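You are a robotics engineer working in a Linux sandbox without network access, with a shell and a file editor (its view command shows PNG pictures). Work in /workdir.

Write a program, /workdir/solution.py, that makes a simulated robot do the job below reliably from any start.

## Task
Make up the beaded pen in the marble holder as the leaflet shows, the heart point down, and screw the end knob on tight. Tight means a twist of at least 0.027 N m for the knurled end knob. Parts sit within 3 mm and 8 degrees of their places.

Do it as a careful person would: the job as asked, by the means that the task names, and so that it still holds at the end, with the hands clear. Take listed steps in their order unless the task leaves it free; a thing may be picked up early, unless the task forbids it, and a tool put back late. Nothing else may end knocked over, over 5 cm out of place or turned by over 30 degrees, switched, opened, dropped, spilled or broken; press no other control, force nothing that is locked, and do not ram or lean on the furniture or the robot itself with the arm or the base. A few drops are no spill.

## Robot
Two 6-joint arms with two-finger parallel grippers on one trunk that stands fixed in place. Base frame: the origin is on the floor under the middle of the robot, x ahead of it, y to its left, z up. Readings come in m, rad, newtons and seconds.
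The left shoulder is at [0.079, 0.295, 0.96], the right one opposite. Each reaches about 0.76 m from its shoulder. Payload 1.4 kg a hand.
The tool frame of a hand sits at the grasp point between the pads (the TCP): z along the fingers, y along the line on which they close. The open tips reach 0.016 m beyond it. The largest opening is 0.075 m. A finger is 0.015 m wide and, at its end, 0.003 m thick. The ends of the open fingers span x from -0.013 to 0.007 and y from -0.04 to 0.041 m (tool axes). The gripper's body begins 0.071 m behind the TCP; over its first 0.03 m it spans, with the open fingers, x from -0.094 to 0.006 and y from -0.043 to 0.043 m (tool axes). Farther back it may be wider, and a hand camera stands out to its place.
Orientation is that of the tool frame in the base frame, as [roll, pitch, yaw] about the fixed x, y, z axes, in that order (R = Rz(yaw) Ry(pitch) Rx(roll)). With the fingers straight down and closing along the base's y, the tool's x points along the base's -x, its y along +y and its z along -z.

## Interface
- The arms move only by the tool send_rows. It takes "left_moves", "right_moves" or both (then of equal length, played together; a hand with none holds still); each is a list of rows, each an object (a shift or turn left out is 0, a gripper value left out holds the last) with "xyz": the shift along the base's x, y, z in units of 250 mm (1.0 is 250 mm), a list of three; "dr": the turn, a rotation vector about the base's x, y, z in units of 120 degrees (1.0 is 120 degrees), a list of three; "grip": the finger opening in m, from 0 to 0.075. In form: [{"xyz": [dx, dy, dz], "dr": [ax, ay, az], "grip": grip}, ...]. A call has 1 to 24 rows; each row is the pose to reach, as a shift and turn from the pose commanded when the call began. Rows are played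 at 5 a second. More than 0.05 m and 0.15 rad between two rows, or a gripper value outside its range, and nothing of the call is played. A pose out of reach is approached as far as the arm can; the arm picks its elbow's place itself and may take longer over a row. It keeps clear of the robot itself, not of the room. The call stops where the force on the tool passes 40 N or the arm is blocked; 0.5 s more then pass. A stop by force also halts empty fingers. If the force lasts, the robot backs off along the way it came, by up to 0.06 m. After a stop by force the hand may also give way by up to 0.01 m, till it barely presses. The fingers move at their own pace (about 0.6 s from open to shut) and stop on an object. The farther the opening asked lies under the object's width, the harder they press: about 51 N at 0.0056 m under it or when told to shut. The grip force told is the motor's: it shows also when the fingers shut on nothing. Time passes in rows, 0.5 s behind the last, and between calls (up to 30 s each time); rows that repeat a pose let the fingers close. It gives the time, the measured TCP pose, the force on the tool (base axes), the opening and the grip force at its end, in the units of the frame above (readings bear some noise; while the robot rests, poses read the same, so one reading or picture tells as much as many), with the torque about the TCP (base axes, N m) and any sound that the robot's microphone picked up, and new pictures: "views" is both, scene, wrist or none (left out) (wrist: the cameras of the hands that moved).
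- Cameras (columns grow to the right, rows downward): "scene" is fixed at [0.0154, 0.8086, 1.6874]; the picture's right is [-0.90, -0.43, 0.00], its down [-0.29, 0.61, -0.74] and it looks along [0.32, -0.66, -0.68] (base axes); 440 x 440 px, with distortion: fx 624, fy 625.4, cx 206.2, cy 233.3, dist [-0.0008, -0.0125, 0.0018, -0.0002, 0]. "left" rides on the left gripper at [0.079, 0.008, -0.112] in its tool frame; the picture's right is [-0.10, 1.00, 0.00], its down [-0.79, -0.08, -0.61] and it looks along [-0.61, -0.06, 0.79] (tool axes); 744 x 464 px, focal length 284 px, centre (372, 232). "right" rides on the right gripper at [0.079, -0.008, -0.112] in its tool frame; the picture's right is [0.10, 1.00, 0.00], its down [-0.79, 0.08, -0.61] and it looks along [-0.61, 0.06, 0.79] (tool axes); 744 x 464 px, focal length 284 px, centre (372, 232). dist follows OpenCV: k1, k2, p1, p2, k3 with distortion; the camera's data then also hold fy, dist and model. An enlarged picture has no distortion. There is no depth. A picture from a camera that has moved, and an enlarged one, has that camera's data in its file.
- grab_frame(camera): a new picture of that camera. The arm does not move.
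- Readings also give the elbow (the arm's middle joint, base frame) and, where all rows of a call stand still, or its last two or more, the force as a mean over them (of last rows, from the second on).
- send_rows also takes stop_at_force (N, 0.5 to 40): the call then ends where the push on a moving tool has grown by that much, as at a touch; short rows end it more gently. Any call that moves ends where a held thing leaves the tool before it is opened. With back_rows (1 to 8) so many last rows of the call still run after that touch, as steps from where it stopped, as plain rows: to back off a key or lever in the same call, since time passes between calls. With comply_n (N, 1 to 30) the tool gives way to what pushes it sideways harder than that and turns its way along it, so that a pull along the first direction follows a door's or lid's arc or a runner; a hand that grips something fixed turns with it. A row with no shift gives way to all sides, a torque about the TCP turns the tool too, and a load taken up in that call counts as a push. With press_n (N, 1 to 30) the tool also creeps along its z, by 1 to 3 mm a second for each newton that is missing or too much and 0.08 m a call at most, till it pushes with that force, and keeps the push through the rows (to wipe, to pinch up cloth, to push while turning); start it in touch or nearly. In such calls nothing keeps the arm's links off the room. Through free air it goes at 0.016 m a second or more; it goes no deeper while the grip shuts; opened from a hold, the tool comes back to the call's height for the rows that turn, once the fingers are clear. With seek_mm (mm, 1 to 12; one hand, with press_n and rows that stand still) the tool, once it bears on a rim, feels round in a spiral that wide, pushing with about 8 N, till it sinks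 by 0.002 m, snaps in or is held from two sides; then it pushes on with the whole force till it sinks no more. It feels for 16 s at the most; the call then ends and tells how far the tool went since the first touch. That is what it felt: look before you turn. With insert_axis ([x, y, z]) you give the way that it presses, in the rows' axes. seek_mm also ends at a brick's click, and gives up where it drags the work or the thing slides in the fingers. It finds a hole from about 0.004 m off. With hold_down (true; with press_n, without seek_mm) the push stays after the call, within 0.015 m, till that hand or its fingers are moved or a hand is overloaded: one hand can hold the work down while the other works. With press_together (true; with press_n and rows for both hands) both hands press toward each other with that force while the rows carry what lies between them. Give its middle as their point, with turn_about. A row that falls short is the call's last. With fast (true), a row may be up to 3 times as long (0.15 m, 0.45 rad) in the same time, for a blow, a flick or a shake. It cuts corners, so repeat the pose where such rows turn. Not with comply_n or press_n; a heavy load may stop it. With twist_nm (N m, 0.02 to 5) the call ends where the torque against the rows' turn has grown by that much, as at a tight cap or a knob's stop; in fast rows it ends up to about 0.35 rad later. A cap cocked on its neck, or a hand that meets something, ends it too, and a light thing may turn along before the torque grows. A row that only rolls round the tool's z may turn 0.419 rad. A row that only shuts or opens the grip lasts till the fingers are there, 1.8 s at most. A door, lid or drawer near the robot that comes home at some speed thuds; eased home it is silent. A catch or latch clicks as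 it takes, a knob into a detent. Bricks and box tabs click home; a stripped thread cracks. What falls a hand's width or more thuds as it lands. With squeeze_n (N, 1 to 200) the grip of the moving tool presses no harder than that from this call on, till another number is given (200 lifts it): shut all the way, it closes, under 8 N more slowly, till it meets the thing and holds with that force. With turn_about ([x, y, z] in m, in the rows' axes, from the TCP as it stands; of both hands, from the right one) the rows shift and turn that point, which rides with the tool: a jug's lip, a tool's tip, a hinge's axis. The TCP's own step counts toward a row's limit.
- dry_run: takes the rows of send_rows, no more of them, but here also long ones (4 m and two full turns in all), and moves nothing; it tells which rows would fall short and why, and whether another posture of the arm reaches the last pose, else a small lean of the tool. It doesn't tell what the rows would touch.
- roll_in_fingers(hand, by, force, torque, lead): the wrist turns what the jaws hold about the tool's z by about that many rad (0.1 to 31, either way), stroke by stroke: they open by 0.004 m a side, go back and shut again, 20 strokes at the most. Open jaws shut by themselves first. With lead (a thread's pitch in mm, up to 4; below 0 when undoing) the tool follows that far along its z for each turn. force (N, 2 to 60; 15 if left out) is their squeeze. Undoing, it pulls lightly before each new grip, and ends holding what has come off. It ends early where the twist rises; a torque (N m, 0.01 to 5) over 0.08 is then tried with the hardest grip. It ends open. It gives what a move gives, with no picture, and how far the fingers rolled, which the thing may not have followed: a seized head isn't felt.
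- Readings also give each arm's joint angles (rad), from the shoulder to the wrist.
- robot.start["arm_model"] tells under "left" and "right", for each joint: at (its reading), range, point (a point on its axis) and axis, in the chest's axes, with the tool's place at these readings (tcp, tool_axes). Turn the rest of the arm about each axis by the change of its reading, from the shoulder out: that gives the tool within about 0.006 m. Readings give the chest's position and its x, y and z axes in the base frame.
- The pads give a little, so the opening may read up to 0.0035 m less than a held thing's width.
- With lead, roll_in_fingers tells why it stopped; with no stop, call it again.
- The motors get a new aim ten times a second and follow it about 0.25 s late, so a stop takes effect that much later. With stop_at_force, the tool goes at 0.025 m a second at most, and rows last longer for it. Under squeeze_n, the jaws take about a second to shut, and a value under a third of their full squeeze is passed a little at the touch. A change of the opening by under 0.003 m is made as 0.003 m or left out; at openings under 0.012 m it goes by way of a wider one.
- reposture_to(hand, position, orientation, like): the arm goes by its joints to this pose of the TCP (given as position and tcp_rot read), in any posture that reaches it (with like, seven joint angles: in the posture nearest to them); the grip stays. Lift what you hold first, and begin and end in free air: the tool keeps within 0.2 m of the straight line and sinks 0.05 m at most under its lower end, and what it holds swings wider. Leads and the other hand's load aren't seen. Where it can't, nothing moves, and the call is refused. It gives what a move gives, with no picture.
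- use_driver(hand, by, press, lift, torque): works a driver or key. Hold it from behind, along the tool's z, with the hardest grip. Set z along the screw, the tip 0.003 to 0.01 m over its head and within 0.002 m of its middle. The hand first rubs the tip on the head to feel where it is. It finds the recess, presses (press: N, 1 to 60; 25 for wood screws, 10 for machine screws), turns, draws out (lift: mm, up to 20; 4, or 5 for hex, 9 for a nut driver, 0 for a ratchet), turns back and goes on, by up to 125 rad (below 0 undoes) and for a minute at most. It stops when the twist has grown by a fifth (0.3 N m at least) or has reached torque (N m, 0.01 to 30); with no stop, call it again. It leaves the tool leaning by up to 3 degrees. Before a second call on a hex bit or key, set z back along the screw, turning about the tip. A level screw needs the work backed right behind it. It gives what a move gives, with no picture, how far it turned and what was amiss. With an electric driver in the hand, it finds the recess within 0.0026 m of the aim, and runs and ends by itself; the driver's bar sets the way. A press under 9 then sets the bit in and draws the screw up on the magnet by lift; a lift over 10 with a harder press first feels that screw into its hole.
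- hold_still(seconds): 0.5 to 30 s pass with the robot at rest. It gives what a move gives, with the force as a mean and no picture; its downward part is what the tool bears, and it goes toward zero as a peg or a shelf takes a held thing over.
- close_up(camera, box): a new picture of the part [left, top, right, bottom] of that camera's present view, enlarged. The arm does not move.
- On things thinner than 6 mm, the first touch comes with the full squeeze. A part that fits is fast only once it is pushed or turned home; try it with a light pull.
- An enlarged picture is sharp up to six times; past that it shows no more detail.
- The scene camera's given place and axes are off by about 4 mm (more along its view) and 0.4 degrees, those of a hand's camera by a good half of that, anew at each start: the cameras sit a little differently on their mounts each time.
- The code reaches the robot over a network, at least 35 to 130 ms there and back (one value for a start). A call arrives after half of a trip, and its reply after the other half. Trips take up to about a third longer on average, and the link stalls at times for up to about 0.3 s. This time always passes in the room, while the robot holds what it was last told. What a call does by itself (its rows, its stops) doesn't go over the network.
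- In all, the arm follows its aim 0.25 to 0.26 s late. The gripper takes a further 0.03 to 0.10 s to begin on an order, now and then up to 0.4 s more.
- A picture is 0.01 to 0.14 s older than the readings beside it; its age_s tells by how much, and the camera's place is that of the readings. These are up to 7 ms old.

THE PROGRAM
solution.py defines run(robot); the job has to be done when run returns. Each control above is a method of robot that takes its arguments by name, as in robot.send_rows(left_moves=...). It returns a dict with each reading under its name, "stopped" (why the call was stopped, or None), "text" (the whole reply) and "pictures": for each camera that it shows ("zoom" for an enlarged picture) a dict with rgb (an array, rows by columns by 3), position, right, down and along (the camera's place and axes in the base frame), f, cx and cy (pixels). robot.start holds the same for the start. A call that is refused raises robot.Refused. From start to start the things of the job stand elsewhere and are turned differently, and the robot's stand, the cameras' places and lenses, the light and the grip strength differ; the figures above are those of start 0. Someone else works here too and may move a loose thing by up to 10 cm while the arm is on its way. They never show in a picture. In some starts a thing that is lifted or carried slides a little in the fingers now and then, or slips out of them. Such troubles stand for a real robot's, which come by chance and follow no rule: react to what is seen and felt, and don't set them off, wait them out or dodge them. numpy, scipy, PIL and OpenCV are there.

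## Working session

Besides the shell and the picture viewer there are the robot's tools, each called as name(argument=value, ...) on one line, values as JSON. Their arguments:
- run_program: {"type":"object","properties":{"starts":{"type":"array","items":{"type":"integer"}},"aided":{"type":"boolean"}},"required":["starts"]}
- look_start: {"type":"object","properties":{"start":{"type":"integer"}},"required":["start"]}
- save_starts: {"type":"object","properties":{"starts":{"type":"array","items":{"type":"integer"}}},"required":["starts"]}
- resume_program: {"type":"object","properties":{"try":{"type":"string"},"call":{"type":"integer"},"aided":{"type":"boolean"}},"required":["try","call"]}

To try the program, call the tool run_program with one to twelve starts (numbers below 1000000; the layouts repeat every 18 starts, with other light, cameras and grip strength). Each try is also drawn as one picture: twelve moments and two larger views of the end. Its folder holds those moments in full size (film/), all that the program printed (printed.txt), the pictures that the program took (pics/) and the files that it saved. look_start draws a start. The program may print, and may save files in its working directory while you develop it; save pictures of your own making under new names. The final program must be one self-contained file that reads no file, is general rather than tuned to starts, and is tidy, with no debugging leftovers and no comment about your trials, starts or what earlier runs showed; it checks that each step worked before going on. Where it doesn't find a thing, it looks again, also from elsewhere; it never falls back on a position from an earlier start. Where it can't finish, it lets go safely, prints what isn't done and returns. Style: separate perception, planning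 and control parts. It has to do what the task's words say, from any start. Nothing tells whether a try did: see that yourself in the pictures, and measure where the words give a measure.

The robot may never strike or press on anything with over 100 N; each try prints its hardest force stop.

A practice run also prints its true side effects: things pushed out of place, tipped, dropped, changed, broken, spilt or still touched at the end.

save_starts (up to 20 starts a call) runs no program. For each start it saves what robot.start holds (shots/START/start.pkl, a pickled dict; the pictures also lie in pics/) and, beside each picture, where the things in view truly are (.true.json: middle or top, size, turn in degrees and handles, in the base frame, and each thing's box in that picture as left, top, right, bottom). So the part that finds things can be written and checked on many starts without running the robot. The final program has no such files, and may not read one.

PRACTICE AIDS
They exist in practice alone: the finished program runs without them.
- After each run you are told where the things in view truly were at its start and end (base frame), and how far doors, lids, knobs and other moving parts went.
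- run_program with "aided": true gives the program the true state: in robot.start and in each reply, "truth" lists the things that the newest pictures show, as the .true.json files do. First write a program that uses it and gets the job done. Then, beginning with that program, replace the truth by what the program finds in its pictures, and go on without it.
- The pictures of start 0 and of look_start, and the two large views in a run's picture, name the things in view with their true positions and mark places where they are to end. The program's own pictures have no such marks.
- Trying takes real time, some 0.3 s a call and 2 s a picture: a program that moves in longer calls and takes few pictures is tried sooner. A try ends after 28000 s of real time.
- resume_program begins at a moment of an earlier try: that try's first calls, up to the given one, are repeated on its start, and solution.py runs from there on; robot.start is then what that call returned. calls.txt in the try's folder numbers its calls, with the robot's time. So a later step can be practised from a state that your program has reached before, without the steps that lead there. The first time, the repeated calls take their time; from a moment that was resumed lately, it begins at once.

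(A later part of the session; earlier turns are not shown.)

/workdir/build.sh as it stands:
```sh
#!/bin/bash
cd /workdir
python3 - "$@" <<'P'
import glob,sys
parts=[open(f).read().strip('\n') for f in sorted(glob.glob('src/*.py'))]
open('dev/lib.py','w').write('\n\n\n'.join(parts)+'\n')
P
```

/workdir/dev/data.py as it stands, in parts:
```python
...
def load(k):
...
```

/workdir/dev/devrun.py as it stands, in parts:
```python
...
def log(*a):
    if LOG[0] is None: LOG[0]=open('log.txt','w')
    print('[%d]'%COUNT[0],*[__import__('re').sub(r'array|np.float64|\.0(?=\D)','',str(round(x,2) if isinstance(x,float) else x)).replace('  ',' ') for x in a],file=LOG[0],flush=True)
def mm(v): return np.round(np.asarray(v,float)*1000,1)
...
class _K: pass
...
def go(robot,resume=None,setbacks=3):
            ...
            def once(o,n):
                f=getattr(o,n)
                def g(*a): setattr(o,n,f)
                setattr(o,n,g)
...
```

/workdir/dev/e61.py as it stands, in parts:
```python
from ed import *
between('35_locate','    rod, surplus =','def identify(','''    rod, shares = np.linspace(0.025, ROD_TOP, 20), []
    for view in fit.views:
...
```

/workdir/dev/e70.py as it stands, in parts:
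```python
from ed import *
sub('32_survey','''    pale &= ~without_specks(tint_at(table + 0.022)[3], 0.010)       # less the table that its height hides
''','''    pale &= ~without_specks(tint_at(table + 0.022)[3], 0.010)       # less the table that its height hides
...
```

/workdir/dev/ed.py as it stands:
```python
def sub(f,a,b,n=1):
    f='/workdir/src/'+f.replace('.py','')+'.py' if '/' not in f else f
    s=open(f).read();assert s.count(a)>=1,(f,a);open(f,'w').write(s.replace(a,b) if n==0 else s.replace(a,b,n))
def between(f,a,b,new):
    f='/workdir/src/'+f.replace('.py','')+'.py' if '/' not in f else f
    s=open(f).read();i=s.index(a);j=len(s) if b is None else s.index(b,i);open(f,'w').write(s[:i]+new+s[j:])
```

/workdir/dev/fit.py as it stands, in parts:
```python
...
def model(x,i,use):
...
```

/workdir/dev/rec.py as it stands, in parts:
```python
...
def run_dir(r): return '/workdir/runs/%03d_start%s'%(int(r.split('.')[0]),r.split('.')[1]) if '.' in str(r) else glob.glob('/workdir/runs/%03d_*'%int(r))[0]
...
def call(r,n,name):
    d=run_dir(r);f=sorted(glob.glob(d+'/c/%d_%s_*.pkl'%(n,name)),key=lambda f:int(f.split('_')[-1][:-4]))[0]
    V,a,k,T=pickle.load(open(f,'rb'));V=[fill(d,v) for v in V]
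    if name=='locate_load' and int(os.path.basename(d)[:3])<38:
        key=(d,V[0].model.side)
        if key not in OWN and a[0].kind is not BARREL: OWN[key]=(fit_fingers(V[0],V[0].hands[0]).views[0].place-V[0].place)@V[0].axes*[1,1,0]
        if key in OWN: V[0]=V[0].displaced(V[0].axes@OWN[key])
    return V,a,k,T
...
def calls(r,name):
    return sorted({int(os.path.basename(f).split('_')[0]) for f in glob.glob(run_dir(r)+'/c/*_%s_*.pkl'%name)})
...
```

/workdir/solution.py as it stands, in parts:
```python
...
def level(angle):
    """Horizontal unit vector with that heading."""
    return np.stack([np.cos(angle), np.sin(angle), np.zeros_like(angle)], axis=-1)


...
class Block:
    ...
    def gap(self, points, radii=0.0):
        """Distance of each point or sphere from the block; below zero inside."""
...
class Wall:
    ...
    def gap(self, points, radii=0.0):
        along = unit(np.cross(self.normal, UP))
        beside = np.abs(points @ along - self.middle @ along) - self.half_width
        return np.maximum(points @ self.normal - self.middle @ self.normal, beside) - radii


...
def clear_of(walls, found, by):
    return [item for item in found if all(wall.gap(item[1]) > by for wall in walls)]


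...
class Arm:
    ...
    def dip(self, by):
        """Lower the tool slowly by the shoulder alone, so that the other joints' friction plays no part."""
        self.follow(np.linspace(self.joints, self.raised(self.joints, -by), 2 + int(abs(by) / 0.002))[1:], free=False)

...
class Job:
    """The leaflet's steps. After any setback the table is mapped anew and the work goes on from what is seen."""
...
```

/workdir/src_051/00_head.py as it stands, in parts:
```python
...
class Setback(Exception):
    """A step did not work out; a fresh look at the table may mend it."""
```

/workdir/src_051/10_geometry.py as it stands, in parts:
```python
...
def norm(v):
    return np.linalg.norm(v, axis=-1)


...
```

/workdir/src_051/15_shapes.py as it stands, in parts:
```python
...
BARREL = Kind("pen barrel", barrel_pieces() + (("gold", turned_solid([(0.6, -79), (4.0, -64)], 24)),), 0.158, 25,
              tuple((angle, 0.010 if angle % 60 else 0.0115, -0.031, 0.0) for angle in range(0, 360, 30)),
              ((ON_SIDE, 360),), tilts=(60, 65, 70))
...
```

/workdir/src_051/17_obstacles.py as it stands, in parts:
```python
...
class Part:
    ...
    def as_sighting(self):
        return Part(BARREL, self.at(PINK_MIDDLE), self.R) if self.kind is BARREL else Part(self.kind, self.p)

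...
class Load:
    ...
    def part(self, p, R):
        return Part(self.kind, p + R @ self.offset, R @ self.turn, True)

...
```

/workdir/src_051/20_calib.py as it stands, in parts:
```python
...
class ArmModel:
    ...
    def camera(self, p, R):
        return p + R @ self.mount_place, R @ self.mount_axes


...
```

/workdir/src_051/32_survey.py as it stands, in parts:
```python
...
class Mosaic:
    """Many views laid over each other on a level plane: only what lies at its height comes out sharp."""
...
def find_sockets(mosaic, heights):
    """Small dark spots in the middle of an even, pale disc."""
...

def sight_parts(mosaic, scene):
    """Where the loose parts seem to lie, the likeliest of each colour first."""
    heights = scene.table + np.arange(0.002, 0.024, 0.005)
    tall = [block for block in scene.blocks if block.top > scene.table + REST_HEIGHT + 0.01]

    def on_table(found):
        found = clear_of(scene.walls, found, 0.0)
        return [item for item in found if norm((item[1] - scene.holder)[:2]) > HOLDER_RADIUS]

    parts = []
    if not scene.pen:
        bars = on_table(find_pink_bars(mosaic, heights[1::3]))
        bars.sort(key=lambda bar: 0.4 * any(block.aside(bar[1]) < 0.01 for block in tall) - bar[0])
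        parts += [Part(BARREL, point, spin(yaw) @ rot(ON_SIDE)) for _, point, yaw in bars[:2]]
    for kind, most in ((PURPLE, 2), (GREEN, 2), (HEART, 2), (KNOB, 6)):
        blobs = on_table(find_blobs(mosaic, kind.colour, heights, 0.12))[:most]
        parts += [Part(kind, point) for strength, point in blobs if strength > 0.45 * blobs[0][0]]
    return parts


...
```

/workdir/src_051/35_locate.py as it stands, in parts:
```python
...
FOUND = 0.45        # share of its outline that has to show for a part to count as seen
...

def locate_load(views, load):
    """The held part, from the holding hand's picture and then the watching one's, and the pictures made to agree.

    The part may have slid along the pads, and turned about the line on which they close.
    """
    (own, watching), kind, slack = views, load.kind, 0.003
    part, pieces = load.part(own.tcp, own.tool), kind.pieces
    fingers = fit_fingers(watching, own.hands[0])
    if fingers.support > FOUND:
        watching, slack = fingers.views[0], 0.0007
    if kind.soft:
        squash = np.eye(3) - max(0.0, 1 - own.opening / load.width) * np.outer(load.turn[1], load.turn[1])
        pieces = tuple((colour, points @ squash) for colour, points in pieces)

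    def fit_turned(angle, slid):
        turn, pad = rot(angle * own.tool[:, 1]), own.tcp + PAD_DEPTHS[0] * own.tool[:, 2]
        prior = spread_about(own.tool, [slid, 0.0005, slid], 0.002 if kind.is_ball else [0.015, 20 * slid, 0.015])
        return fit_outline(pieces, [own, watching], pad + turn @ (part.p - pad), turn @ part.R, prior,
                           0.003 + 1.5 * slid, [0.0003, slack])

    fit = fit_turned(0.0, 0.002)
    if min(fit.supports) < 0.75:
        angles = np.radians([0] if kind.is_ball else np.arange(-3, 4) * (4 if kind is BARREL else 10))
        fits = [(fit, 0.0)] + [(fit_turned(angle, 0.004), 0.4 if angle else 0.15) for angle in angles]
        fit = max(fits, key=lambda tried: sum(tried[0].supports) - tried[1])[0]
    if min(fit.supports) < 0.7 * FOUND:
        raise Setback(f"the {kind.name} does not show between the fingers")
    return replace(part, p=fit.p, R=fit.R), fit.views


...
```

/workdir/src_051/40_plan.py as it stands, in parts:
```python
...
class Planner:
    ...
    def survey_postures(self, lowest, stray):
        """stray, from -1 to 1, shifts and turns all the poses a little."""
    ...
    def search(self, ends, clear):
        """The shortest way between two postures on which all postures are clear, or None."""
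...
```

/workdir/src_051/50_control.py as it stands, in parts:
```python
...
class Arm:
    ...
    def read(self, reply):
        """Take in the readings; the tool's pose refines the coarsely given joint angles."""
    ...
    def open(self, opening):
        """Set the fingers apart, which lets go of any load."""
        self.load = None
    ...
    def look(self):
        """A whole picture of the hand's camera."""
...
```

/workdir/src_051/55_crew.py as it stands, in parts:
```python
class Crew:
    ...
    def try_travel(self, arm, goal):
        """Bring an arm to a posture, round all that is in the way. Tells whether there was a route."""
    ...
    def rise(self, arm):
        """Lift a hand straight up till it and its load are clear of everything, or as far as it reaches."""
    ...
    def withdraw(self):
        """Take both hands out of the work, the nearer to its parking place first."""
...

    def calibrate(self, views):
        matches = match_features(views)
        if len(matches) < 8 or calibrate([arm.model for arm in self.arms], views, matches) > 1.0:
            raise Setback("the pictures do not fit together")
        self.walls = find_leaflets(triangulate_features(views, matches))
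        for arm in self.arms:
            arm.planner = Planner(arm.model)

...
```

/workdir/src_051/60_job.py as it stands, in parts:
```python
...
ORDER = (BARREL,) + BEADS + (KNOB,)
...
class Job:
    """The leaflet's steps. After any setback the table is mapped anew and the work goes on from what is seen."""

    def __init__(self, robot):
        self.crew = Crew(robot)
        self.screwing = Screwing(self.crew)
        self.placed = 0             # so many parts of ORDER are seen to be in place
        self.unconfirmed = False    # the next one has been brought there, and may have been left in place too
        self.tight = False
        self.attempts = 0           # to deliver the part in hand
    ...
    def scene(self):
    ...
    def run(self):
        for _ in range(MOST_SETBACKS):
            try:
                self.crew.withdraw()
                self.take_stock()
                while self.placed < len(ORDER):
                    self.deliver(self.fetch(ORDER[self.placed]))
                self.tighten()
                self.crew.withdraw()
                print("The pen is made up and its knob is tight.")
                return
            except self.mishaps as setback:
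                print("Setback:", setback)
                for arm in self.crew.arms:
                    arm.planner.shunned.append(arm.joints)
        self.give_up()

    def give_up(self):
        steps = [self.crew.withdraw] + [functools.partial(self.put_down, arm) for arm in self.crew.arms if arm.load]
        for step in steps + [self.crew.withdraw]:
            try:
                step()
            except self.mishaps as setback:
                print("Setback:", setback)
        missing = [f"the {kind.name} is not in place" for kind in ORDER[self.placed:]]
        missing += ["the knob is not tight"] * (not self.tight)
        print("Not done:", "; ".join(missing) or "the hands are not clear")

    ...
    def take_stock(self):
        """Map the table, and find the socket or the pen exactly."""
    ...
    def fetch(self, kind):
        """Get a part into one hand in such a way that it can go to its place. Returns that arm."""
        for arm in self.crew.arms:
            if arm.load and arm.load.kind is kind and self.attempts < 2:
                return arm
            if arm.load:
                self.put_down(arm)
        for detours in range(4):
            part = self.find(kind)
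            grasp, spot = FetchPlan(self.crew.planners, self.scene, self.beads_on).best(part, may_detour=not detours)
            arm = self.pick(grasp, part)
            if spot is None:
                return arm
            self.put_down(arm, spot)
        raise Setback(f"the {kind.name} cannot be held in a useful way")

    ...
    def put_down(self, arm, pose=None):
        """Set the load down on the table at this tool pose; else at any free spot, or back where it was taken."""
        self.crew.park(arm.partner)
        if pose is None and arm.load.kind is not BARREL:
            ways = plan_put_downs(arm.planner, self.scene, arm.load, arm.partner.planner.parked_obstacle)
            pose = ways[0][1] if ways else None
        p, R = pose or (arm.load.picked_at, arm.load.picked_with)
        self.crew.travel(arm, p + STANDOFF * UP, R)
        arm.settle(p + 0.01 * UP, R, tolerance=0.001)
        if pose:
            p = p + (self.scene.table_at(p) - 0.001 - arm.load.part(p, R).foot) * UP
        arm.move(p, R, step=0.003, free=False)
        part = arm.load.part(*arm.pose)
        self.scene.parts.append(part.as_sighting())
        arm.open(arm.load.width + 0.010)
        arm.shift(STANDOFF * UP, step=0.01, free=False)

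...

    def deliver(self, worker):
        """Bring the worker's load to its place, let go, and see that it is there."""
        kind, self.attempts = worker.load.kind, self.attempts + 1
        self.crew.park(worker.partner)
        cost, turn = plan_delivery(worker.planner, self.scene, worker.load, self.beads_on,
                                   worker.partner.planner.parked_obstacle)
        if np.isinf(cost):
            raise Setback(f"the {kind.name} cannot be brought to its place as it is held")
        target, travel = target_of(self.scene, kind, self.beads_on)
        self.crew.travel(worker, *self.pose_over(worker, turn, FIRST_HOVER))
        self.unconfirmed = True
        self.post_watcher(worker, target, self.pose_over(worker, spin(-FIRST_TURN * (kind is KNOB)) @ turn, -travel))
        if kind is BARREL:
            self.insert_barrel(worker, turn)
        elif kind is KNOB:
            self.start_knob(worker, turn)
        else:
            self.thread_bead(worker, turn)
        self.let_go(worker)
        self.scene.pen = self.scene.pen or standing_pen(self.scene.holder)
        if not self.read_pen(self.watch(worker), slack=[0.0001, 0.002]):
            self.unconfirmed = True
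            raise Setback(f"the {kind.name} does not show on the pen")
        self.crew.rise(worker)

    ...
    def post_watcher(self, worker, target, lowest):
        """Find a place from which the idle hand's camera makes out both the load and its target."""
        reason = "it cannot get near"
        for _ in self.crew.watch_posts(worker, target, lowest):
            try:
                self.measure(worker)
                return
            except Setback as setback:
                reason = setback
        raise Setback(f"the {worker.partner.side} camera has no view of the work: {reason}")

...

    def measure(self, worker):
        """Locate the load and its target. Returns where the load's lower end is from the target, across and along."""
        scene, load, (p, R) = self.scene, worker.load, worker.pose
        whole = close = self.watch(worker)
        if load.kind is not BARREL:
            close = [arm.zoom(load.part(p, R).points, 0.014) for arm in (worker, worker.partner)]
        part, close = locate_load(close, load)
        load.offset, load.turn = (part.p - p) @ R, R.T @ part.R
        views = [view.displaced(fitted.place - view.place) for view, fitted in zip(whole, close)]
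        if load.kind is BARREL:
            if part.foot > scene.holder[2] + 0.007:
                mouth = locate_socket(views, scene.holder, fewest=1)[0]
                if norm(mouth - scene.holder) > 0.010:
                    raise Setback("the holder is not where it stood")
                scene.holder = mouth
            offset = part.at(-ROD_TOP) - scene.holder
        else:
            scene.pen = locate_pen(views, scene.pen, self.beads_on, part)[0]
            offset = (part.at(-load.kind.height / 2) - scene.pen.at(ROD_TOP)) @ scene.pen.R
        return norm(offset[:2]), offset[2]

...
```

```bash
cd /workdir && cat > /tmp/s.py <<'E'
import sys
for r in ('046_start109','046_start115','049_start203','051_start245'):
    L=[l.split() for l in open('runs/%s/calls.txt'%r)]
    s=''.join({'send_rows':'.','close_up':'z','grab_frame':'G'}.get(l[3],'?') for l in L)
    i=s.index('G',70)
    print(r,i,s[i-70:i+45]);print('   ',' '.join('%s%.1f'%(s[k],float(L[k][1])-float(L[k-1][1])) for k in range(i-34,i) if s[k]=='.'))
E
python3 /tmp/s.py; cat src/15_shapes.py | sed -n 1,131p
```

```text
046_start109 169 .z....z.............zzzz..zzzz.zzzz...zz....z..z.......z..............G.G..G.G.G.G....G.G.G.G.G.G...z..z.z..z...z.z
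    .1.6 .2.8 .3.7 .4.8 .3.0 .3.5 .4.9 .2.4 .4.1 .6.3 .4.4 .2.1 .2.3 .2.2 .2.1 .2.3 .2.2 .2.2 .2.1 .3.0 .2.9 .1.0 .2.9 .3.2 .1.4 .5.4 .1.6 .1.7 .3.0
046_start115 119 ....z.z....z.z.z.z....z..............zz..zz.zz..zz.....z..z......z....G.G..G.G.G.G.G.G...G.G.G.G....z..z.z..z....z.
    .5.8 .2.9 .2.1 .4.2 .3.6 .2.8 .4.4 .2.6 .5.3 .1.0 .4.3 .5.6 .1.8 .6.0 .1.2 .5.4 .1.4 .2.1 .2.2 .5.6 .1.4 .1.7 .3.0
049_start203 267 ..z...z.............zzzz..zzzz.zzzz.zzzz...zz.....z.z....z............G.G..G.G.G.G...G.G.G.G.G.G...z...z.z..z.z..z.
    .4.1 .1.6 .2.7 .3.8 .5.4 .1.0 .2.6 .3.6 .5.0 .4.3 .4.1 .2.2 .2.1 .2.4 .2.1 .2.2 .2.2 .2.8 .2.8 .0.9 .1.6 .1.6 .4.8 .1.7 .3.0
051_start245 231 zz....z...z.....z.........zzzz..zzzz.zzzz.zzzz...zz....z.z......z.....G.G..G.G.G.G.G....G.G.G.G.G.G....z..z..z.z...
    .3.0 .5.1 .5.2 .2.0 .3.1 .3.6 .5.5 .1.3 .4.3 .4.6 .10.1 .2.2 .3.8 .4.9 .2.2 .2.2 .2.5 .4.0 .5.0 .1.7 .3.0
# =============================================================================
# Shapes of the parts, the hand and the things around them
# =============================================================================


def turned_solid(profile, sides=48):
    """Points on a solid of revolution about z, from (radius, z) pairs in mm."""
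    ring = level(np.arange(sides) * 2 * np.pi / sides)
    return np.vstack([radius * ring + z * UP for radius, z in profile]) / 1000


def dome(radius, base, rise, angles):
    return [(radius * np.cos(a), base + rise * np.sin(a)) for a in np.radians(angles)]


def heart_lobe(sign):
    """One convex half of the heart, whose faces look along y."""
    rim = np.array([(0, -10), (4.5, -10), (9.3, -5.0), (12.3, -0.5), (13, 3.5), (12.3, 6.8), (9.8, 9.3),
                    (6.3, 10), (2.8, 8.9), (0, 6.3)])
    face = rim + (rim[:, :1] > 0) * unit((5, 1) - rim) * 1.0
    return np.array([(sign * x, side * y, z) for outline, y in ((rim, 4.3), (face, 5.5))
                     for x, z in outline for side in (1, -1)]) / 1000


def barrel_pieces(foot=-64, rod_foot=9):
    """The barrel's six-sided body, collar and rod; foot and rod_foot tell in mm where they begin to show."""
    body = turned_solid([(4.6 if foot == -64 else 5.77, foot), (5.77, foot + 2), (5.77, 5)], 6)[:, [1, 0, 2]]
    return (("pink", body), ("gold", turned_solid([(5.5, 5), (5.5, 9)], 24)),
            ("gold", turned_solid([(1.3, rod_foot), (1.3, 78.4), (0.7, 79)], 16)))


def all_round(width, height=0.0):
    return tuple((angle, width, height, 0.0) for angle in range(0, 360, 15))


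@dataclass(frozen=True, eq=False)
class Kind:
    """A sort of part. Its frame has z along the bore, pointing up in the finished pen."""

    name: str
    pieces: tuple           # convex pieces of its outline, as (colour, points)
    height: float
    squeeze: float          # N
    grips: tuple            # (hand's heading in degrees, width between the pads, height on the part, drawback)
    rests: tuple            # ways to lie, as (turn from upright, degrees of yaw after which it looks the same)
    tilts: tuple = tuple(range(-15, 80, 5))     # degrees by which a hand may lean against the bore and see the pen
    reversible: bool = False
    soft: bool = False

    @property
    def colour(self):
        return self.pieces[0][0]

    @property
    def points(self):
        return np.vstack([points for _, points in self.pieces])

    @property
    def is_ball(self):
        return self.pieces[0][1] is BALL


UPRIGHT, ON_SIDE = (0, 0, 0), (0, np.pi / 2, 0)
BALL = turned_solid(dome(8, 0, 8, np.linspace(-61, 61, 15)))
PURPLE = Kind("purple bead", (("purple", BALL),), 0.014, 3, all_round(0.016), ((UPRIGHT, 0),),
              reversible=True, soft=True)
GREEN = replace(PURPLE, name="green bead", pieces=(("green", BALL),))
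SPACER = Kind("gold spacer", (("gold", turned_solid([(3.3, -4), (6.85, -2.3), (6.85, 2.3), (3.3, 4)])),),
              0.008, 9, all_round(0.014), ((UPRIGHT, 0), (ON_SIDE, 180)), reversible=True)
HEART = Kind("heart bead", (("red", heart_lobe(1)), ("red", heart_lobe(-1))), 0.020, 3,
             ((0, 0.011, 0.0, 0.0), (180, 0.011, 0.0, 0.0), (90, 0.026, 0.0035, 0.6), (270, 0.026, 0.0035, 0.6)),
             ((UPRIGHT, 180), ((np.pi / 2, 0, 0), 360), ((0, 0.88, 0), 360), ((np.pi, 0, 0), 180)), soft=True)
KNOB = Kind("end knob", (("gold", turned_solid([(6.3, -8), (6.9, -7.4)] + dome(6.9, 1.5, 6.5, range(0, 90, 11)))),),
            0.016, 9, all_round(0.014, -0.003), ((UPRIGHT, 0), (ON_SIDE, 360)))
BARREL = Kind("pen barrel", barrel_pieces() + (("gold", turned_solid([(0.6, -79), (4.0, -64)], 24)),), 0.158, 25,
              tuple((angle, 0.010 if angle % 60 else 0.0115, -0.031, 0.0) for angle in range(0, 360, 30)),
              ((ON_SIDE, 360),), tilts=(60, 65, 70))
BEADS = (PURPLE, SPACER, HEART, SPACER, GREEN)      # from the collar up, as the leaflet shows them

PINK_MIDDLE, COLLAR_TOP, ROD_TOP = -0.0295, 0.009, 0.079     # in the barrel's frame
HOLDER_RADIUS, HOLDER_HEIGHT, SOCKET_DEPTH = 0.040, 0.044, 0.036
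MOUTH_LEVEL, KNOB_SEAT = SOCKET_DEPTH - ROD_TOP, 0.083      # likewise, once the pen stands in the holder
HOLDER = turned_solid([(42, 2), (42, -44)])         # about the socket's mouth, a little enlarged


def stack_top(count):
    """Height in the barrel's frame up to which so many beads fill the rod."""
    return COLLAR_TOP + sum(kind.height for kind in BEADS[:count])


def seat_of(kind, count):
    """Height in the barrel's frame at which a part's middle comes to rest over so many beads."""
    return KNOB_SEAT + 0.002 if kind is KNOB else stack_top(count) + kind.height / 2


def pen_pieces(count):
    """What shows of the pen in the holder with so many beads on. The heart spins freely, so it only hides things."""
    pieces = barrel_pieces(1000 * MOUTH_LEVEL, 1000 * stack_top(count))
    for k, kind in enumerate(BEADS[:count]):
        colour, points = (None, turned_solid([(6, -10), (13, 0), (13, 10)], 16)) if kind is HEART else kind.pieces[0]
        pieces += ((colour, points + (stack_top(k) + kind.height / 2) * UP),)
    return pieces


PAD_DEPTHS = (0.010, 0.011, 0.012, 0.013, 0.0138, 0.0145, 0.0152)      # along the tool's z, where the pads may hold


def hand_pieces(opening):
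    """The fingers and the body of a hand, as convex point sets in its tool frame."""
    def slab(stations):
        return np.array([(x, y, z) for z, back, front, inner, outer in stations
                         for x in (back, front) for y in (inner, outer)]) / 1000

    stations = [(17, -5, 7, 0, 3), (-3, -23, 7, 0, 7), (-33, -50, 7, 0, 22), (-52, -94, 7, 0, 28)]
    finger = [slab(pair) for pair in zip(stations, stations[1:])]
    fingers = [(piece + [0, opening / 2, 0]) * [1, side, 1] for side in (1, -1) for piece in finger]
    rail = slab([(-56, -94, 7, -46, 46), (-88, -94, 7, -46, 46)])
    motor = turned_solid([(31, -88), (31, -200)], 8) + [-0.044, 0, 0]
    return fingers + [rail, motor]


def finger_ends(opening):
    """The outline of the two fingers' ends in the tool frame."""
    stations = [(16.3, -4.8, 4.8, 2.0), (15.1, -7.1, 6, 2.2), (-25, -43, 6, 10.3)]
    finger = np.array([(x, y + 0.3 + 500 * opening, z) for z, back, front, thickness in stations
                       for x in (back, front) for y in (0, thickness)]) / 1000
    return tuple(("dark", finger * [1, side, 1]) for side in (1, -1))


def fingertips(opening):
    return np.array([(x, side * (opening / 2 + 0.003), 0.017) for x in (-0.005, 0.007) for side in (1, -1)])
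```

```bash
cd /workdir && for f in $(grep -l "pen is not where\|holder is not where\|socket does not show" runs/0[345]*/log.txt); do echo "$(basename $(dirname $f)): $(grep -o "scene table [0-9.]* holder \[[^]]*\] pen [TF]\|SETBACK the pen is not\|SETBACK the holder\|PICK pen" $f | sed 's/scene table [0-9.]* holder//; s/SETBACK the/!/' | tr '\n' ' ' | cut -c1-230)"; done; cd dev; export OMP_NUM_THREADS=1; cat > /tmp/q.py <<'E'
from q1 import *
import re
for d in sorted(glob.glob('/workdir/runs/0[45]*/log.txt')):
    for l in open(d):
        if 'SETBACK the' in l and 'does not show between' in l and 'camera' not in l:
            n=int(l[1:l.index(']')]);r=d.split('/')[3];r='%d.%s'%(int(r[:3]),r.split('start')[1])
            V,a,k,T=call(r,n,'locate_load')
            fits=[];f0=lib.fit_outline
            lib.fit_outline=lambda *a,**k:(fits.append(f0(*a,**k)),fits[-1])[1]
            try: locate_load(V,*a);ok='ok'
            except Setback: ok='fail'
            lib.fit_outline=f0
            print(r,n,a[0].kind.name,ok,np.round(fits[1].supports,2).tolist(),np.round(max(fits[1:],key=lambda f:sum(f.supports)).supports,2).tolist())
E
PYTHONPATH=.:$PYTHONPATH python3 /tmp/q.py; grep -n "def lean\|class Setback" -A3 ../src/*.py; cat ../src/57_screw.py
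```

```text
032_start5:  [562. 134. 775.] pen F PICK pen ! pen is not  [628. 252. 775.] pen T ! pen is not  [630. 254. 775.] pen T ! pen is not 
032_start6:  [494. 102. 782.] pen F ! holder  [554. 44. 782.] pen F PICK pen  [556. 44. 782.] pen T 
032_start7:  [562. -24. 775.] pen F PICK pen ! holder  [564. -24. 775.] pen F  [564. -24. 775.] pen F PICK pen 
041_start63:  [506. 74. 775.] pen F ! holder  [520. 132. 775.] pen F PICK pen 
042_start70:  [544. 94. 775.] pen F PICK pen ! holder  [500. 128. 775.] pen F  [500. 128. 775.] pen F PICK pen PICK pen 
042_start81:  [506. 72. 775.] pen F PICK pen ! holder ! holder ! holder ! holder ! holder  [520. 136. 775.] pen F 
048_start110:  [592. 72. 775.] pen F ! holder  [618. 28. 775.] pen F PICK pen 
048_start122:  [410. 194. 775.] pen F PICK pen ! pen is not  [408. 192. 775.] pen T ! pen is not  [408. 192. 775.] pen T  [410. 192. 775.] pen T 
050_start231:  [568. 212. 779.] pen F PICK pen ! pen is not  [566. 210. 779.] pen T 
44.72 280 gold spacer fail [1.0, 0.27] [1.0, 0.29]
47.110 99 pen barrel fail [0.23, 0.1] [0.33, 0.16]
47.110 103 pen barrel fail [0.29, 0.03] [0.33, 0.3]
47.110 106 pen barrel fail [0.29, 0.03] [0.32, 0.32]
47.110 109 pen barrel fail [0.22, 0.12] [0.34, 0.29]
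47.110 113 pen barrel fail [0.24, 0.07] [0.28, 0.3]
47.110 161 pen barrel fail [0.44, 0.29] [0.54, 0.41]
47.110 168 pen barrel fail [0.5, 0.31] [0.46, 0.61]
47.112 315 gold spacer fail [0.72, 0.27] [0.73, 0.61]
48.128 322 gold spacer fail [0.7, 0.3] [0.69, 0.34]
../src/00_head.py:23:class Setback(Exception):
../src/00_head.py-24-    """A step did not work out; a fresh look at the table may mend it."""
class Screwing:
    """Turns the knob home in strokes, with the hand swinging round the pen.

    The joints' friction can pass for a twist. So the knob is first run down its whole thread, with pads that are
    light enough to slip on it at the end, and only then pulled tight by the twist that is felt.
    """

    THREAD = 6.3 * 2 * np.pi            # a little more than the knob can turn
    PLAY = np.radians(3)                # of each stroke, lost in the socket and the pads
    SQUEEZE, FIRM_SQUEEZE = 16, 22      # N; harder pads would wring the barrel round in its socket
    TIGHT, FIRM = 0.03, 0.04            # N m
    SEATED = 0.0175                     # at most, between the middles of the knob and the last bead
    OPENING = 0.03

    def __init__(self, crew):
        self.crew, self.turned = crew, 0.0
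        self.arm = self.first = self.last = self.pad = self.height = None

    def plan(self):
        """Choose the hand and its swing."""
        plans = [(*plan_strokes(arm.planner, self.crew.scene, arm.partner.planner.parked_obstacle), arm)
                 for arm in self.crew.arms]
        cost, turns, self.pad, self.arm = min(plans, key=lambda plan: plan[0])
        if np.isinf(cost):
            raise Setback("no hand can swing round the knob")
        self.first, self.last, self.height = turns[0], turns[-1], seat_of(KNOB, len(BEADS))

    def pose(self, R, lift=0.0):
        """The tool pose with the pads about the knob."""
        return self.crew.scene.pen.at(self.height + KNOB.grips[0][2]) + lift * UP - R @ self.pad, R

    def look(self, lift=0.0):
        """Locate the pen from both ends of the swing. Tells whether the knob is down on the beads."""
        scene, views = self.crew.scene, []
        for R in (self.last, self.first):
            self.arm.move(*self.pose(R, lift), pivot=self.pad)
            views.append(self.arm.zoom([scene.pen.at(-0.02), scene.pen.at(self.height)], 0.014))
        scene.pen, views = locate_pen(views, scene.pen, len(BEADS), Part(KNOB, scene.pen.at(self.height)), slack=0.0003)
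        scene.holder = scene.pen.at(MOUTH_LEVEL)
        knob = height_on_pen(views, scene.pen, KNOB, self.height)
        bead = height_on_pen(views, scene.pen, BEADS[-1], seat_of(BEADS[-1], len(BEADS) - 1))
        if knob is None or bead is None:
            raise Setback("the knob does not show over the beads")
        self.height = knob
        return knob - bead < self.SEATED

    def stroke(self, R, squeeze, **options):
        """Take the knob, swing to that rotation while righting the pen, and let go. Tells whether it resisted."""
        arm, scene = self.arm, self.crew.scene
        arm.move(*self.pose(self.first), pivot=self.pad)
        arm.settle(*self.pose(self.first), tolerance=0.0012, tries=3)
        arm.shut(squeeze)
        if not 0.010 < arm.opening < 0.0155:
            raise Setback("the fingers have missed the knob")
        scene.pen = standing_pen(scene.holder)
        resisted = arm.move(*self.pose(R), pivot=self.pad, free=False, **options)
        arm.open(self.OPENING)
        return resisted

    def run(self):
        self.plan()
        self.crew.park(self.arm.partner)
        self.arm.open(self.OPENING)
        self.crew.travel(self.arm, *self.pose(self.last, STANDOFF))
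        self.look(0.03)
        self.run_down()
        self.pull_tight()
        self.set_upright()

    def run_down(self):
        swing = norm(rotvec(self.last @ self.first.T)) - self.PLAY
        for count in range(1, 1 + int(np.ceil((self.THREAD - self.turned) / swing))):
            self.stroke(self.last, KNOB.squeeze)
            self.turned += swing
            if count % 6 == 0:
                self.look()

    def pull_tight(self):
        """Go on till the knob has stood the twist twice running and is seen to be down; then pull it up firmly."""
        stood = 0
        for count in range(1, 19):
            stood = stood + 1 if self.stroke(self.last, self.SQUEEZE, twist_nm=self.TIGHT) else 0
            if (stood >= 2 or count % 6 == 0) and self.look() and stood >= 2:
                self.stroke(self.last, self.FIRM_SQUEEZE, twist_nm=self.FIRM)
                return
        raise Setback("the knob does not come tight")

    def set_upright(self):
        """If the pen leans, twist it once more: that centres the six-sided barrel in its socket."""
        for _ in range(4):
            if not self.look():
                raise Setback("the knob is not down on the beads")
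            if angle_between(self.crew.scene.pen.axis, PLUMB[:, 2]) < np.radians(0.9):
                return
            self.stroke(self.last, self.SQUEEZE, twist_nm=self.TIGHT)
        print("The pen leans a little in its socket.")
```

```bash
cd /workdir/dev; export OMP_NUM_THREADS=1; cat > e71.py <<'E'
from ed import *
sub('35_locate','''def locate_load(views, load):
    """The held part, from the holding hand's picture and then the watching one's, and the pictures made to agree.

    The part may have slid along the pads, and turned about the line on which they close.
    """''','''def locate_load(views, load, in_both):
    """The held part, from the holding hand's picture and then the watching one's, and the pictures made to agree.

    The part may have slid along the pads, and turned about the line on which they close. Unless it has to show
    in both pictures, a finger may hide it from the watching camera.
    """''')
sub('35_locate','''    if min(fit.supports) < 0.7 * FOUND:
        raise Setback(f"the {kind.name} does not show between the fingers")''','''    if min(fit.supports) < 0.7 * FOUND and (in_both or fit.supports[0] < 0.6):
        raise Setback(f"the {kind.name} does not show between the fingers")''')
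sub('60_job','''                self.measure(worker)
                return
''','''                self.measure(worker, in_both=True)
                return
''')
sub('60_job','''    def measure(self, worker):''','''    def measure(self, worker, in_both=False):''')
sub('60_job','''locate_load(close, load)''','''locate_load(close, load, in_both)''')
sub('60_job','''    """The leaflet's steps. After any setback the table is mapped anew and the work goes on from what is seen."""''',
'''    """The leaflet's steps. After a setback the table is mapped anew and the work goes on from what is seen."""''')
sub('60_job','''                self.crew.withdraw()
                self.take_stock()
                while self.placed < len(ORDER):
                    self.deliver(self.fetch(ORDER[self.placed]))
''','''                self.stand_back()
                self.take_stock()
                while self.placed < len(ORDER):
                    self.place(ORDER[self.placed])
''')
between('60_job','''                print("Setback:", setback)
                for arm in self.crew.arms:
''','''    def give_up''','''                self.note(setback)
        self.give_up()

    def note(self, setback):
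        print("Setback:", setback)
        for arm in self.crew.arms:
            arm.planner.shunned.append(arm.joints)

    def stand_back(self):
        """Take the hands out of the work. A small part is first set down, so as not to be carried over the floor."""
        for arm in self.crew.arms:
            if arm.load and arm.load.kind is not BARREL:
                with contextlib.suppress(Setback):
                    self.crew.rise(arm)
                    self.put_down(arm)
        self.crew.withdraw()

''')
sub('60_job','''            if arm.load and arm.load.kind is kind and self.attempts < 2:''','''            if arm.load and arm.load.kind is kind and self.attempts < 3:''')
sub('60_job','''        self.scene.parts.append(part.as_sighting())
''','''        self.scene.parts.append(part.as_sighting())
        self.unconfirmed = False
''')
sub('60_job','''    def deliver(self, worker):''','''    def place(self, kind):
        """Fetch a part and deliver it. If that fails with the part still in hand, it gets another try at once."""
        worker = self.fetch(kind)
        try:
            self.deliver(worker)
        except Setback as setback:
            if not worker.load:
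                raise
            self.note(setback)
            self.crew.rise(worker)
            if kind is BARREL:
                self.crew.seek_holder(worker.partner)
            self.deliver(worker)

    def deliver(self, worker):''')
sub('55_crew','''    def calibrate(self, views):''','''    def seek_holder(self, arm):
        """Find the holder anew with one arm's camera, while the other arm waits where it is."""
        views = [arm.look() for joints in arm.planner.survey_postures(0.0, 0.0) if self.try_travel(arm, joints)]
        self.scene.holder = find_moved_holder(views, self.scene.holder)

    def calibrate(self, views):''')
sub('32_survey','''def sight_parts(mosaic, scene):''','''def find_moved_holder(views, mouth):
    """The socket's mouth, if it shows clearly near where it was."""
    sockets = find_sockets(Mosaic(views), mouth[2:]) if len(views) > 2 else []
    for strength, point in sockets:
        if strength > 0.1 and norm(point - mouth) < 0.12:
            return point
    raise Setback("the marble holder is not to be seen")


def sight_parts(mosaic, scene):''')
E
cat ed.py; PYTHONPATH=.:$PYTHONPATH python3 e71.py && sed -i 's/lambda r,V,l:log(.  load/lambda r,V,l,*a:log('"'"'  load/; s/lambda r,j,w:log(. => across/lambda r,j,w,**k:log('"'"' => across/' devrun.py && cd .. && ./build.sh && sed -n '/def run(self):/,/def take_stock/p' src/60_job.py && cd dev && cat > /tmp/q.py <<'E'
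from q1 import *
fs=sorted(glob.glob('/workdir/runs/0[45][0478]*/c/50_read_scene*'))[-30:]
for f in fs:
    r=f.split('/')[3];r='%d.%s'%(int(r[:3]),r.split('start')[1])
    V,a,k,T=call(r,50,'read_scene')
    import re
    m=np.array([float(x) for x in re.search(r'socket \[.*?\] \(\(\[(.*?)\]',open(run_dir(r)+'/log.txt').read()).group(1).split(',')])/1000
    out=[]
    for side in ('left','right'):
        S=find_sockets(Mosaic([v for v in V if v.model.side==side]),m[2:])
        S=[(round(s,2),mm(norm(p-m))) for s,p in S if norm(p-m)<0.2]
        out.append(' '.join('%.2f@%.0f'%x for x in S[:3]))
    print(r,mm(m)[:2].astype(int),' | '.join(out))
E
PYTHONPATH=.:$PYTHONPATH python3 /tmp/q.py
```

```text
def sub(f,a,b,n=1):
    f='/workdir/src/'+f.replace('.py','')+'.py' if '/' not in f else f
    s=open(f).read();assert s.count(a)>=1,(f,a);open(f,'w').write(s.replace(a,b) if n==0 else s.replace(a,b,n))
def between(f,a,b,new):
    f='/workdir/src/'+f.replace('.py','')+'.py' if '/' not in f else f
    s=open(f).read();i=s.index(a);j=len(s) if b is None else s.index(b,i);open(f,'w').write(s[:i]+new+s[j:])
    def run(self):
        for _ in range(MOST_SETBACKS):
            try:
                self.stand_back()
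                self.take_stock()
                while self.placed < len(ORDER):
                    self.place(ORDER[self.placed])
                self.tighten()
                self.crew.withdraw()
                print("The pen is made up and its knob is tight.")
                return
            except self.mishaps as setback:
                self.note(setback)
        self.give_up()

    def note(self, setback):
        print("Setback:", setback)
        for arm in self.crew.arms:
            arm.planner.shunned.append(arm.joints)

    def stand_back(self):
        """Take the hands out of the work. A small part is first set down, so as not to be carried over the floor."""
        for arm in self.crew.arms:
            if arm.load and arm.load.kind is not BARREL:
                with contextlib.suppress(Setback):
                    self.crew.rise(arm)
                    self.put_down(arm)
        self.crew.withdraw()

    def give_up(self):
        steps = [self.crew.withdraw] + [functools.partial(self.put_down, arm) for arm in self.crew.arms if arm.load]
        for step in steps + [self.crew.withdraw]:
            try:
                step()
            except self.mishaps as setback:
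                print("Setback:", setback)
        missing = [f"the {kind.name} is not in place" for kind in ORDER[self.placed:]]
        missing += ["the knob is not tight"] * (not self.tight)
        print("Not done:", "; ".join(missing) or "the hands are not clear")

    # ---- Knowing where things are

    def take_stock(self):
44.91 [518  99] 0.55@1 0.24@172 0.24@181 | 0.77@1 0.19@178 0.18@122
44.92 [593  70] 0.62@5 0.30@143 0.24@197 | 0.81@3 0.26@103 0.24@111
44.95 [560 132] 0.43@176 0.40@3 0.09@181 | 0.38@3 0.17@176 0.15@142
44.97 [561 -23] 0.67@1 0.19@167 0.16@136 | 0.77@4 0.20@140 0.19@100
47.106 [543  93] 0.60@2 0.30@171 0.25@135 | 0.70@4 0.23@101 0.17@136
47.110 [593  70] 0.66@4 0.27@152 0.24@197 | 0.63@2 0.16@148 0.13@164
47.111 [482  98] 0.69@2 0.27@198 0.19@180 | 0.92@2 0.29@166 0.17@181
47.112 [417 160] 0.71@2 0.10@180 0.10@118 | 0.62@4 0.13@191 0.12@122
47.114 [495 100] 0.53@2 0.21@154 0.18@115 | 0.72@2 0.14@164 0.06@166
47.115 [558 -23] 0.60@3 0.24@98 0.21@165 | 0.65@6 0.32@137 0.32@96
47.117 [505  71] 0.76@3 0.21@170 0.12@113 | 0.79@2 0.40@193 0.25@188
48.110 [619  27] 0.66@52 0.32@148 0.26@111 | 0.62@51 0.16@119 0.15@74
48.120 [445 193] 0.67@2 0.06@178 | 0.99@2 0.14@122 0.08@194
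48.121 [514 145] 0.68@0 0.18@126 0.16@155 | 0.82@0 0.16@143 0.12@132
48.122 [409 193] 0.73@1 0.10@197 0.10@118 | 1.10@2 0.21@103 0.16@156
48.123 [569 211] 0.66@2 0.31@150 0.25@126 | 0.86@2 0.18@145 0.18@161
48.124 [543  93] 0.78@1 0.31@170 0.25@136 | 0.61@1 0.19@146 0.09@159
48.128 [592  70] 0.79@2 0.30@106 0.27@156 | 0.46@2 0.21@148 0.14@106
48.131 [561 132] 0.57@2 0.42@177 0.12@183 | 0.70@4 0.28@141 0.26@168
50.212 [408 194] 0.60@2 0.13@159 0.08@76 | 1.04@2 0.19@156 0.11@97
50.213 [569 211] 0.45@4 0.27@149 0.25@125 | 0.71@4 0.19@164 0.16@144
50.214 [542  93] 0.53@1 0.33@168 0.28@133 | 0.55@3 0.18@143 0.11@180
50.215 [291 188] 0.61@2 0.12@75 0.10@170 | 1.49@2
50.216 [409 260] 0.83@2 0.06@80 0.06@182 | 0.86@1 0.20@106 0.11@64
50.217 [518 101] 0.68@1 0.23@170 0.23@180 | 0.99@1 0.19@136 0.16@178
50.231 [568 210] 0.41@4 0.26@148 0.24@126 | 0.39@5 0.18@188 0.14@120
50.232 [542  92] 0.56@1 0.24@169 0.24@136 | 0.90@1 0.23@102 0.15@134
50.233 [290 187] 0.56@3 0.45@133 0.11@76 | 0.90@3 0.11@82 0.06@112
50.234 [411 260] 0.81@1 | 0.45@1 0.22@105 0.07@68
50.235 [518 100] 0.78@1 0.25@181 0.22@171 | 1.03@1 0.31@174 0.18@177
```

```bash
cd /workdir/dev; export OMP_NUM_THREADS=1; cat > e72.py <<'E'
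from ed import *
between('32_survey','def find_moved_holder','def sight_parts','''def find_moved_holder(views, scene):
    """The socket's mouth, if it shows clearly near where it was."""
    sockets = find_sockets(Mosaic(views), scene.holder[2:]) if len(views) > 2 else []
    for strength, point in clear_of(scene.walls, sockets, 0.035):
        if strength > 0.25 and norm(point - scene.holder) < 0.12:
            return point
    raise Setback("the marble holder is not to be seen")


''')
sub('55_crew','find_moved_holder(views, self.scene.holder)','find_moved_holder(views, self.scene)')
sub('60_job','                self.stand_back()\n','                self.stand_back(keep=BARREL)\n')
between('60_job','    def stand_back','        missing = [','''    def stand_back(self, keep=None):
        """Take the hands out of the work. A part is first set down, so as not to be carried about over the floor."""
        for arm in self.crew.arms:
            if arm.load and arm.load.kind is not keep:
                with contextlib.suppress(*self.mishaps):
                    self.crew.rise(arm)
                    self.put_down(arm)
        self.crew.withdraw()

    def give_up(self):
        with contextlib.suppress(*self.mishaps):
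            self.stand_back()
''')
E
PYTHONPATH=.:$PYTHONPATH python3 e72.py && cd .. && ./build.sh && cat > dev/wrap_inject.py <<'E'
import sys
sys.path.insert(0,'/workdir/dev')
import devrun, lib, numpy as np
def run(robot):
    rng=np.random.default_rng(int(1e5*abs(robot.start['left_position'][0]+robot.start['right_position'][1])))
    todo={'shift':1}
    kinds=[lib.PURPLE,lib.SPACER,lib.HEART,lib.GREEN,lib.KNOB]
    a,b=rng.permutation(5)[:2]
    todo[kinds[a]]=1;todo[kinds[b]]=2
    d0=lib.Job.deliver
    def deliver(j,w):
        if w.load.kind is lib.BARREL and todo['shift']:
            todo['shift']=0
            for _ in range(50):
                p=j.scene.holder+rng.uniform(0.05,0.08)*lib.level(rng.uniform(0,6.3))
                if min(x.gap(p[None]).min() for x in j.scene.walls)>0.039 and min(x.gap(p[None]+0.045*x.normal*-1).min() for x in j.scene.walls)>0.02 and p[0]>0.3: break
            devrun.log('INJECT holder shift',devrun.mm(p-j.scene.holder));j.scene.holder=p
        return d0(j,w)
    lib.Job.deliver=deliver
    l0=lib.Job.line_up
    def line_up(j,w,turn):
        r=l0(j,w,turn)
        k=w.load.kind
        if todo.get(k):
            todo[k]-=1
            if k is not lib.KNOB and rng.random()<0.5: w.dip(r+0.008)
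            raise lib.Setback('INJECTED '+k.name)
        return r
    lib.Job.line_up=line_up
    devrun.go(robot,setbacks=8)
E
cp dev/wrap_inject.py solution.py
```

```text
(no output)
```

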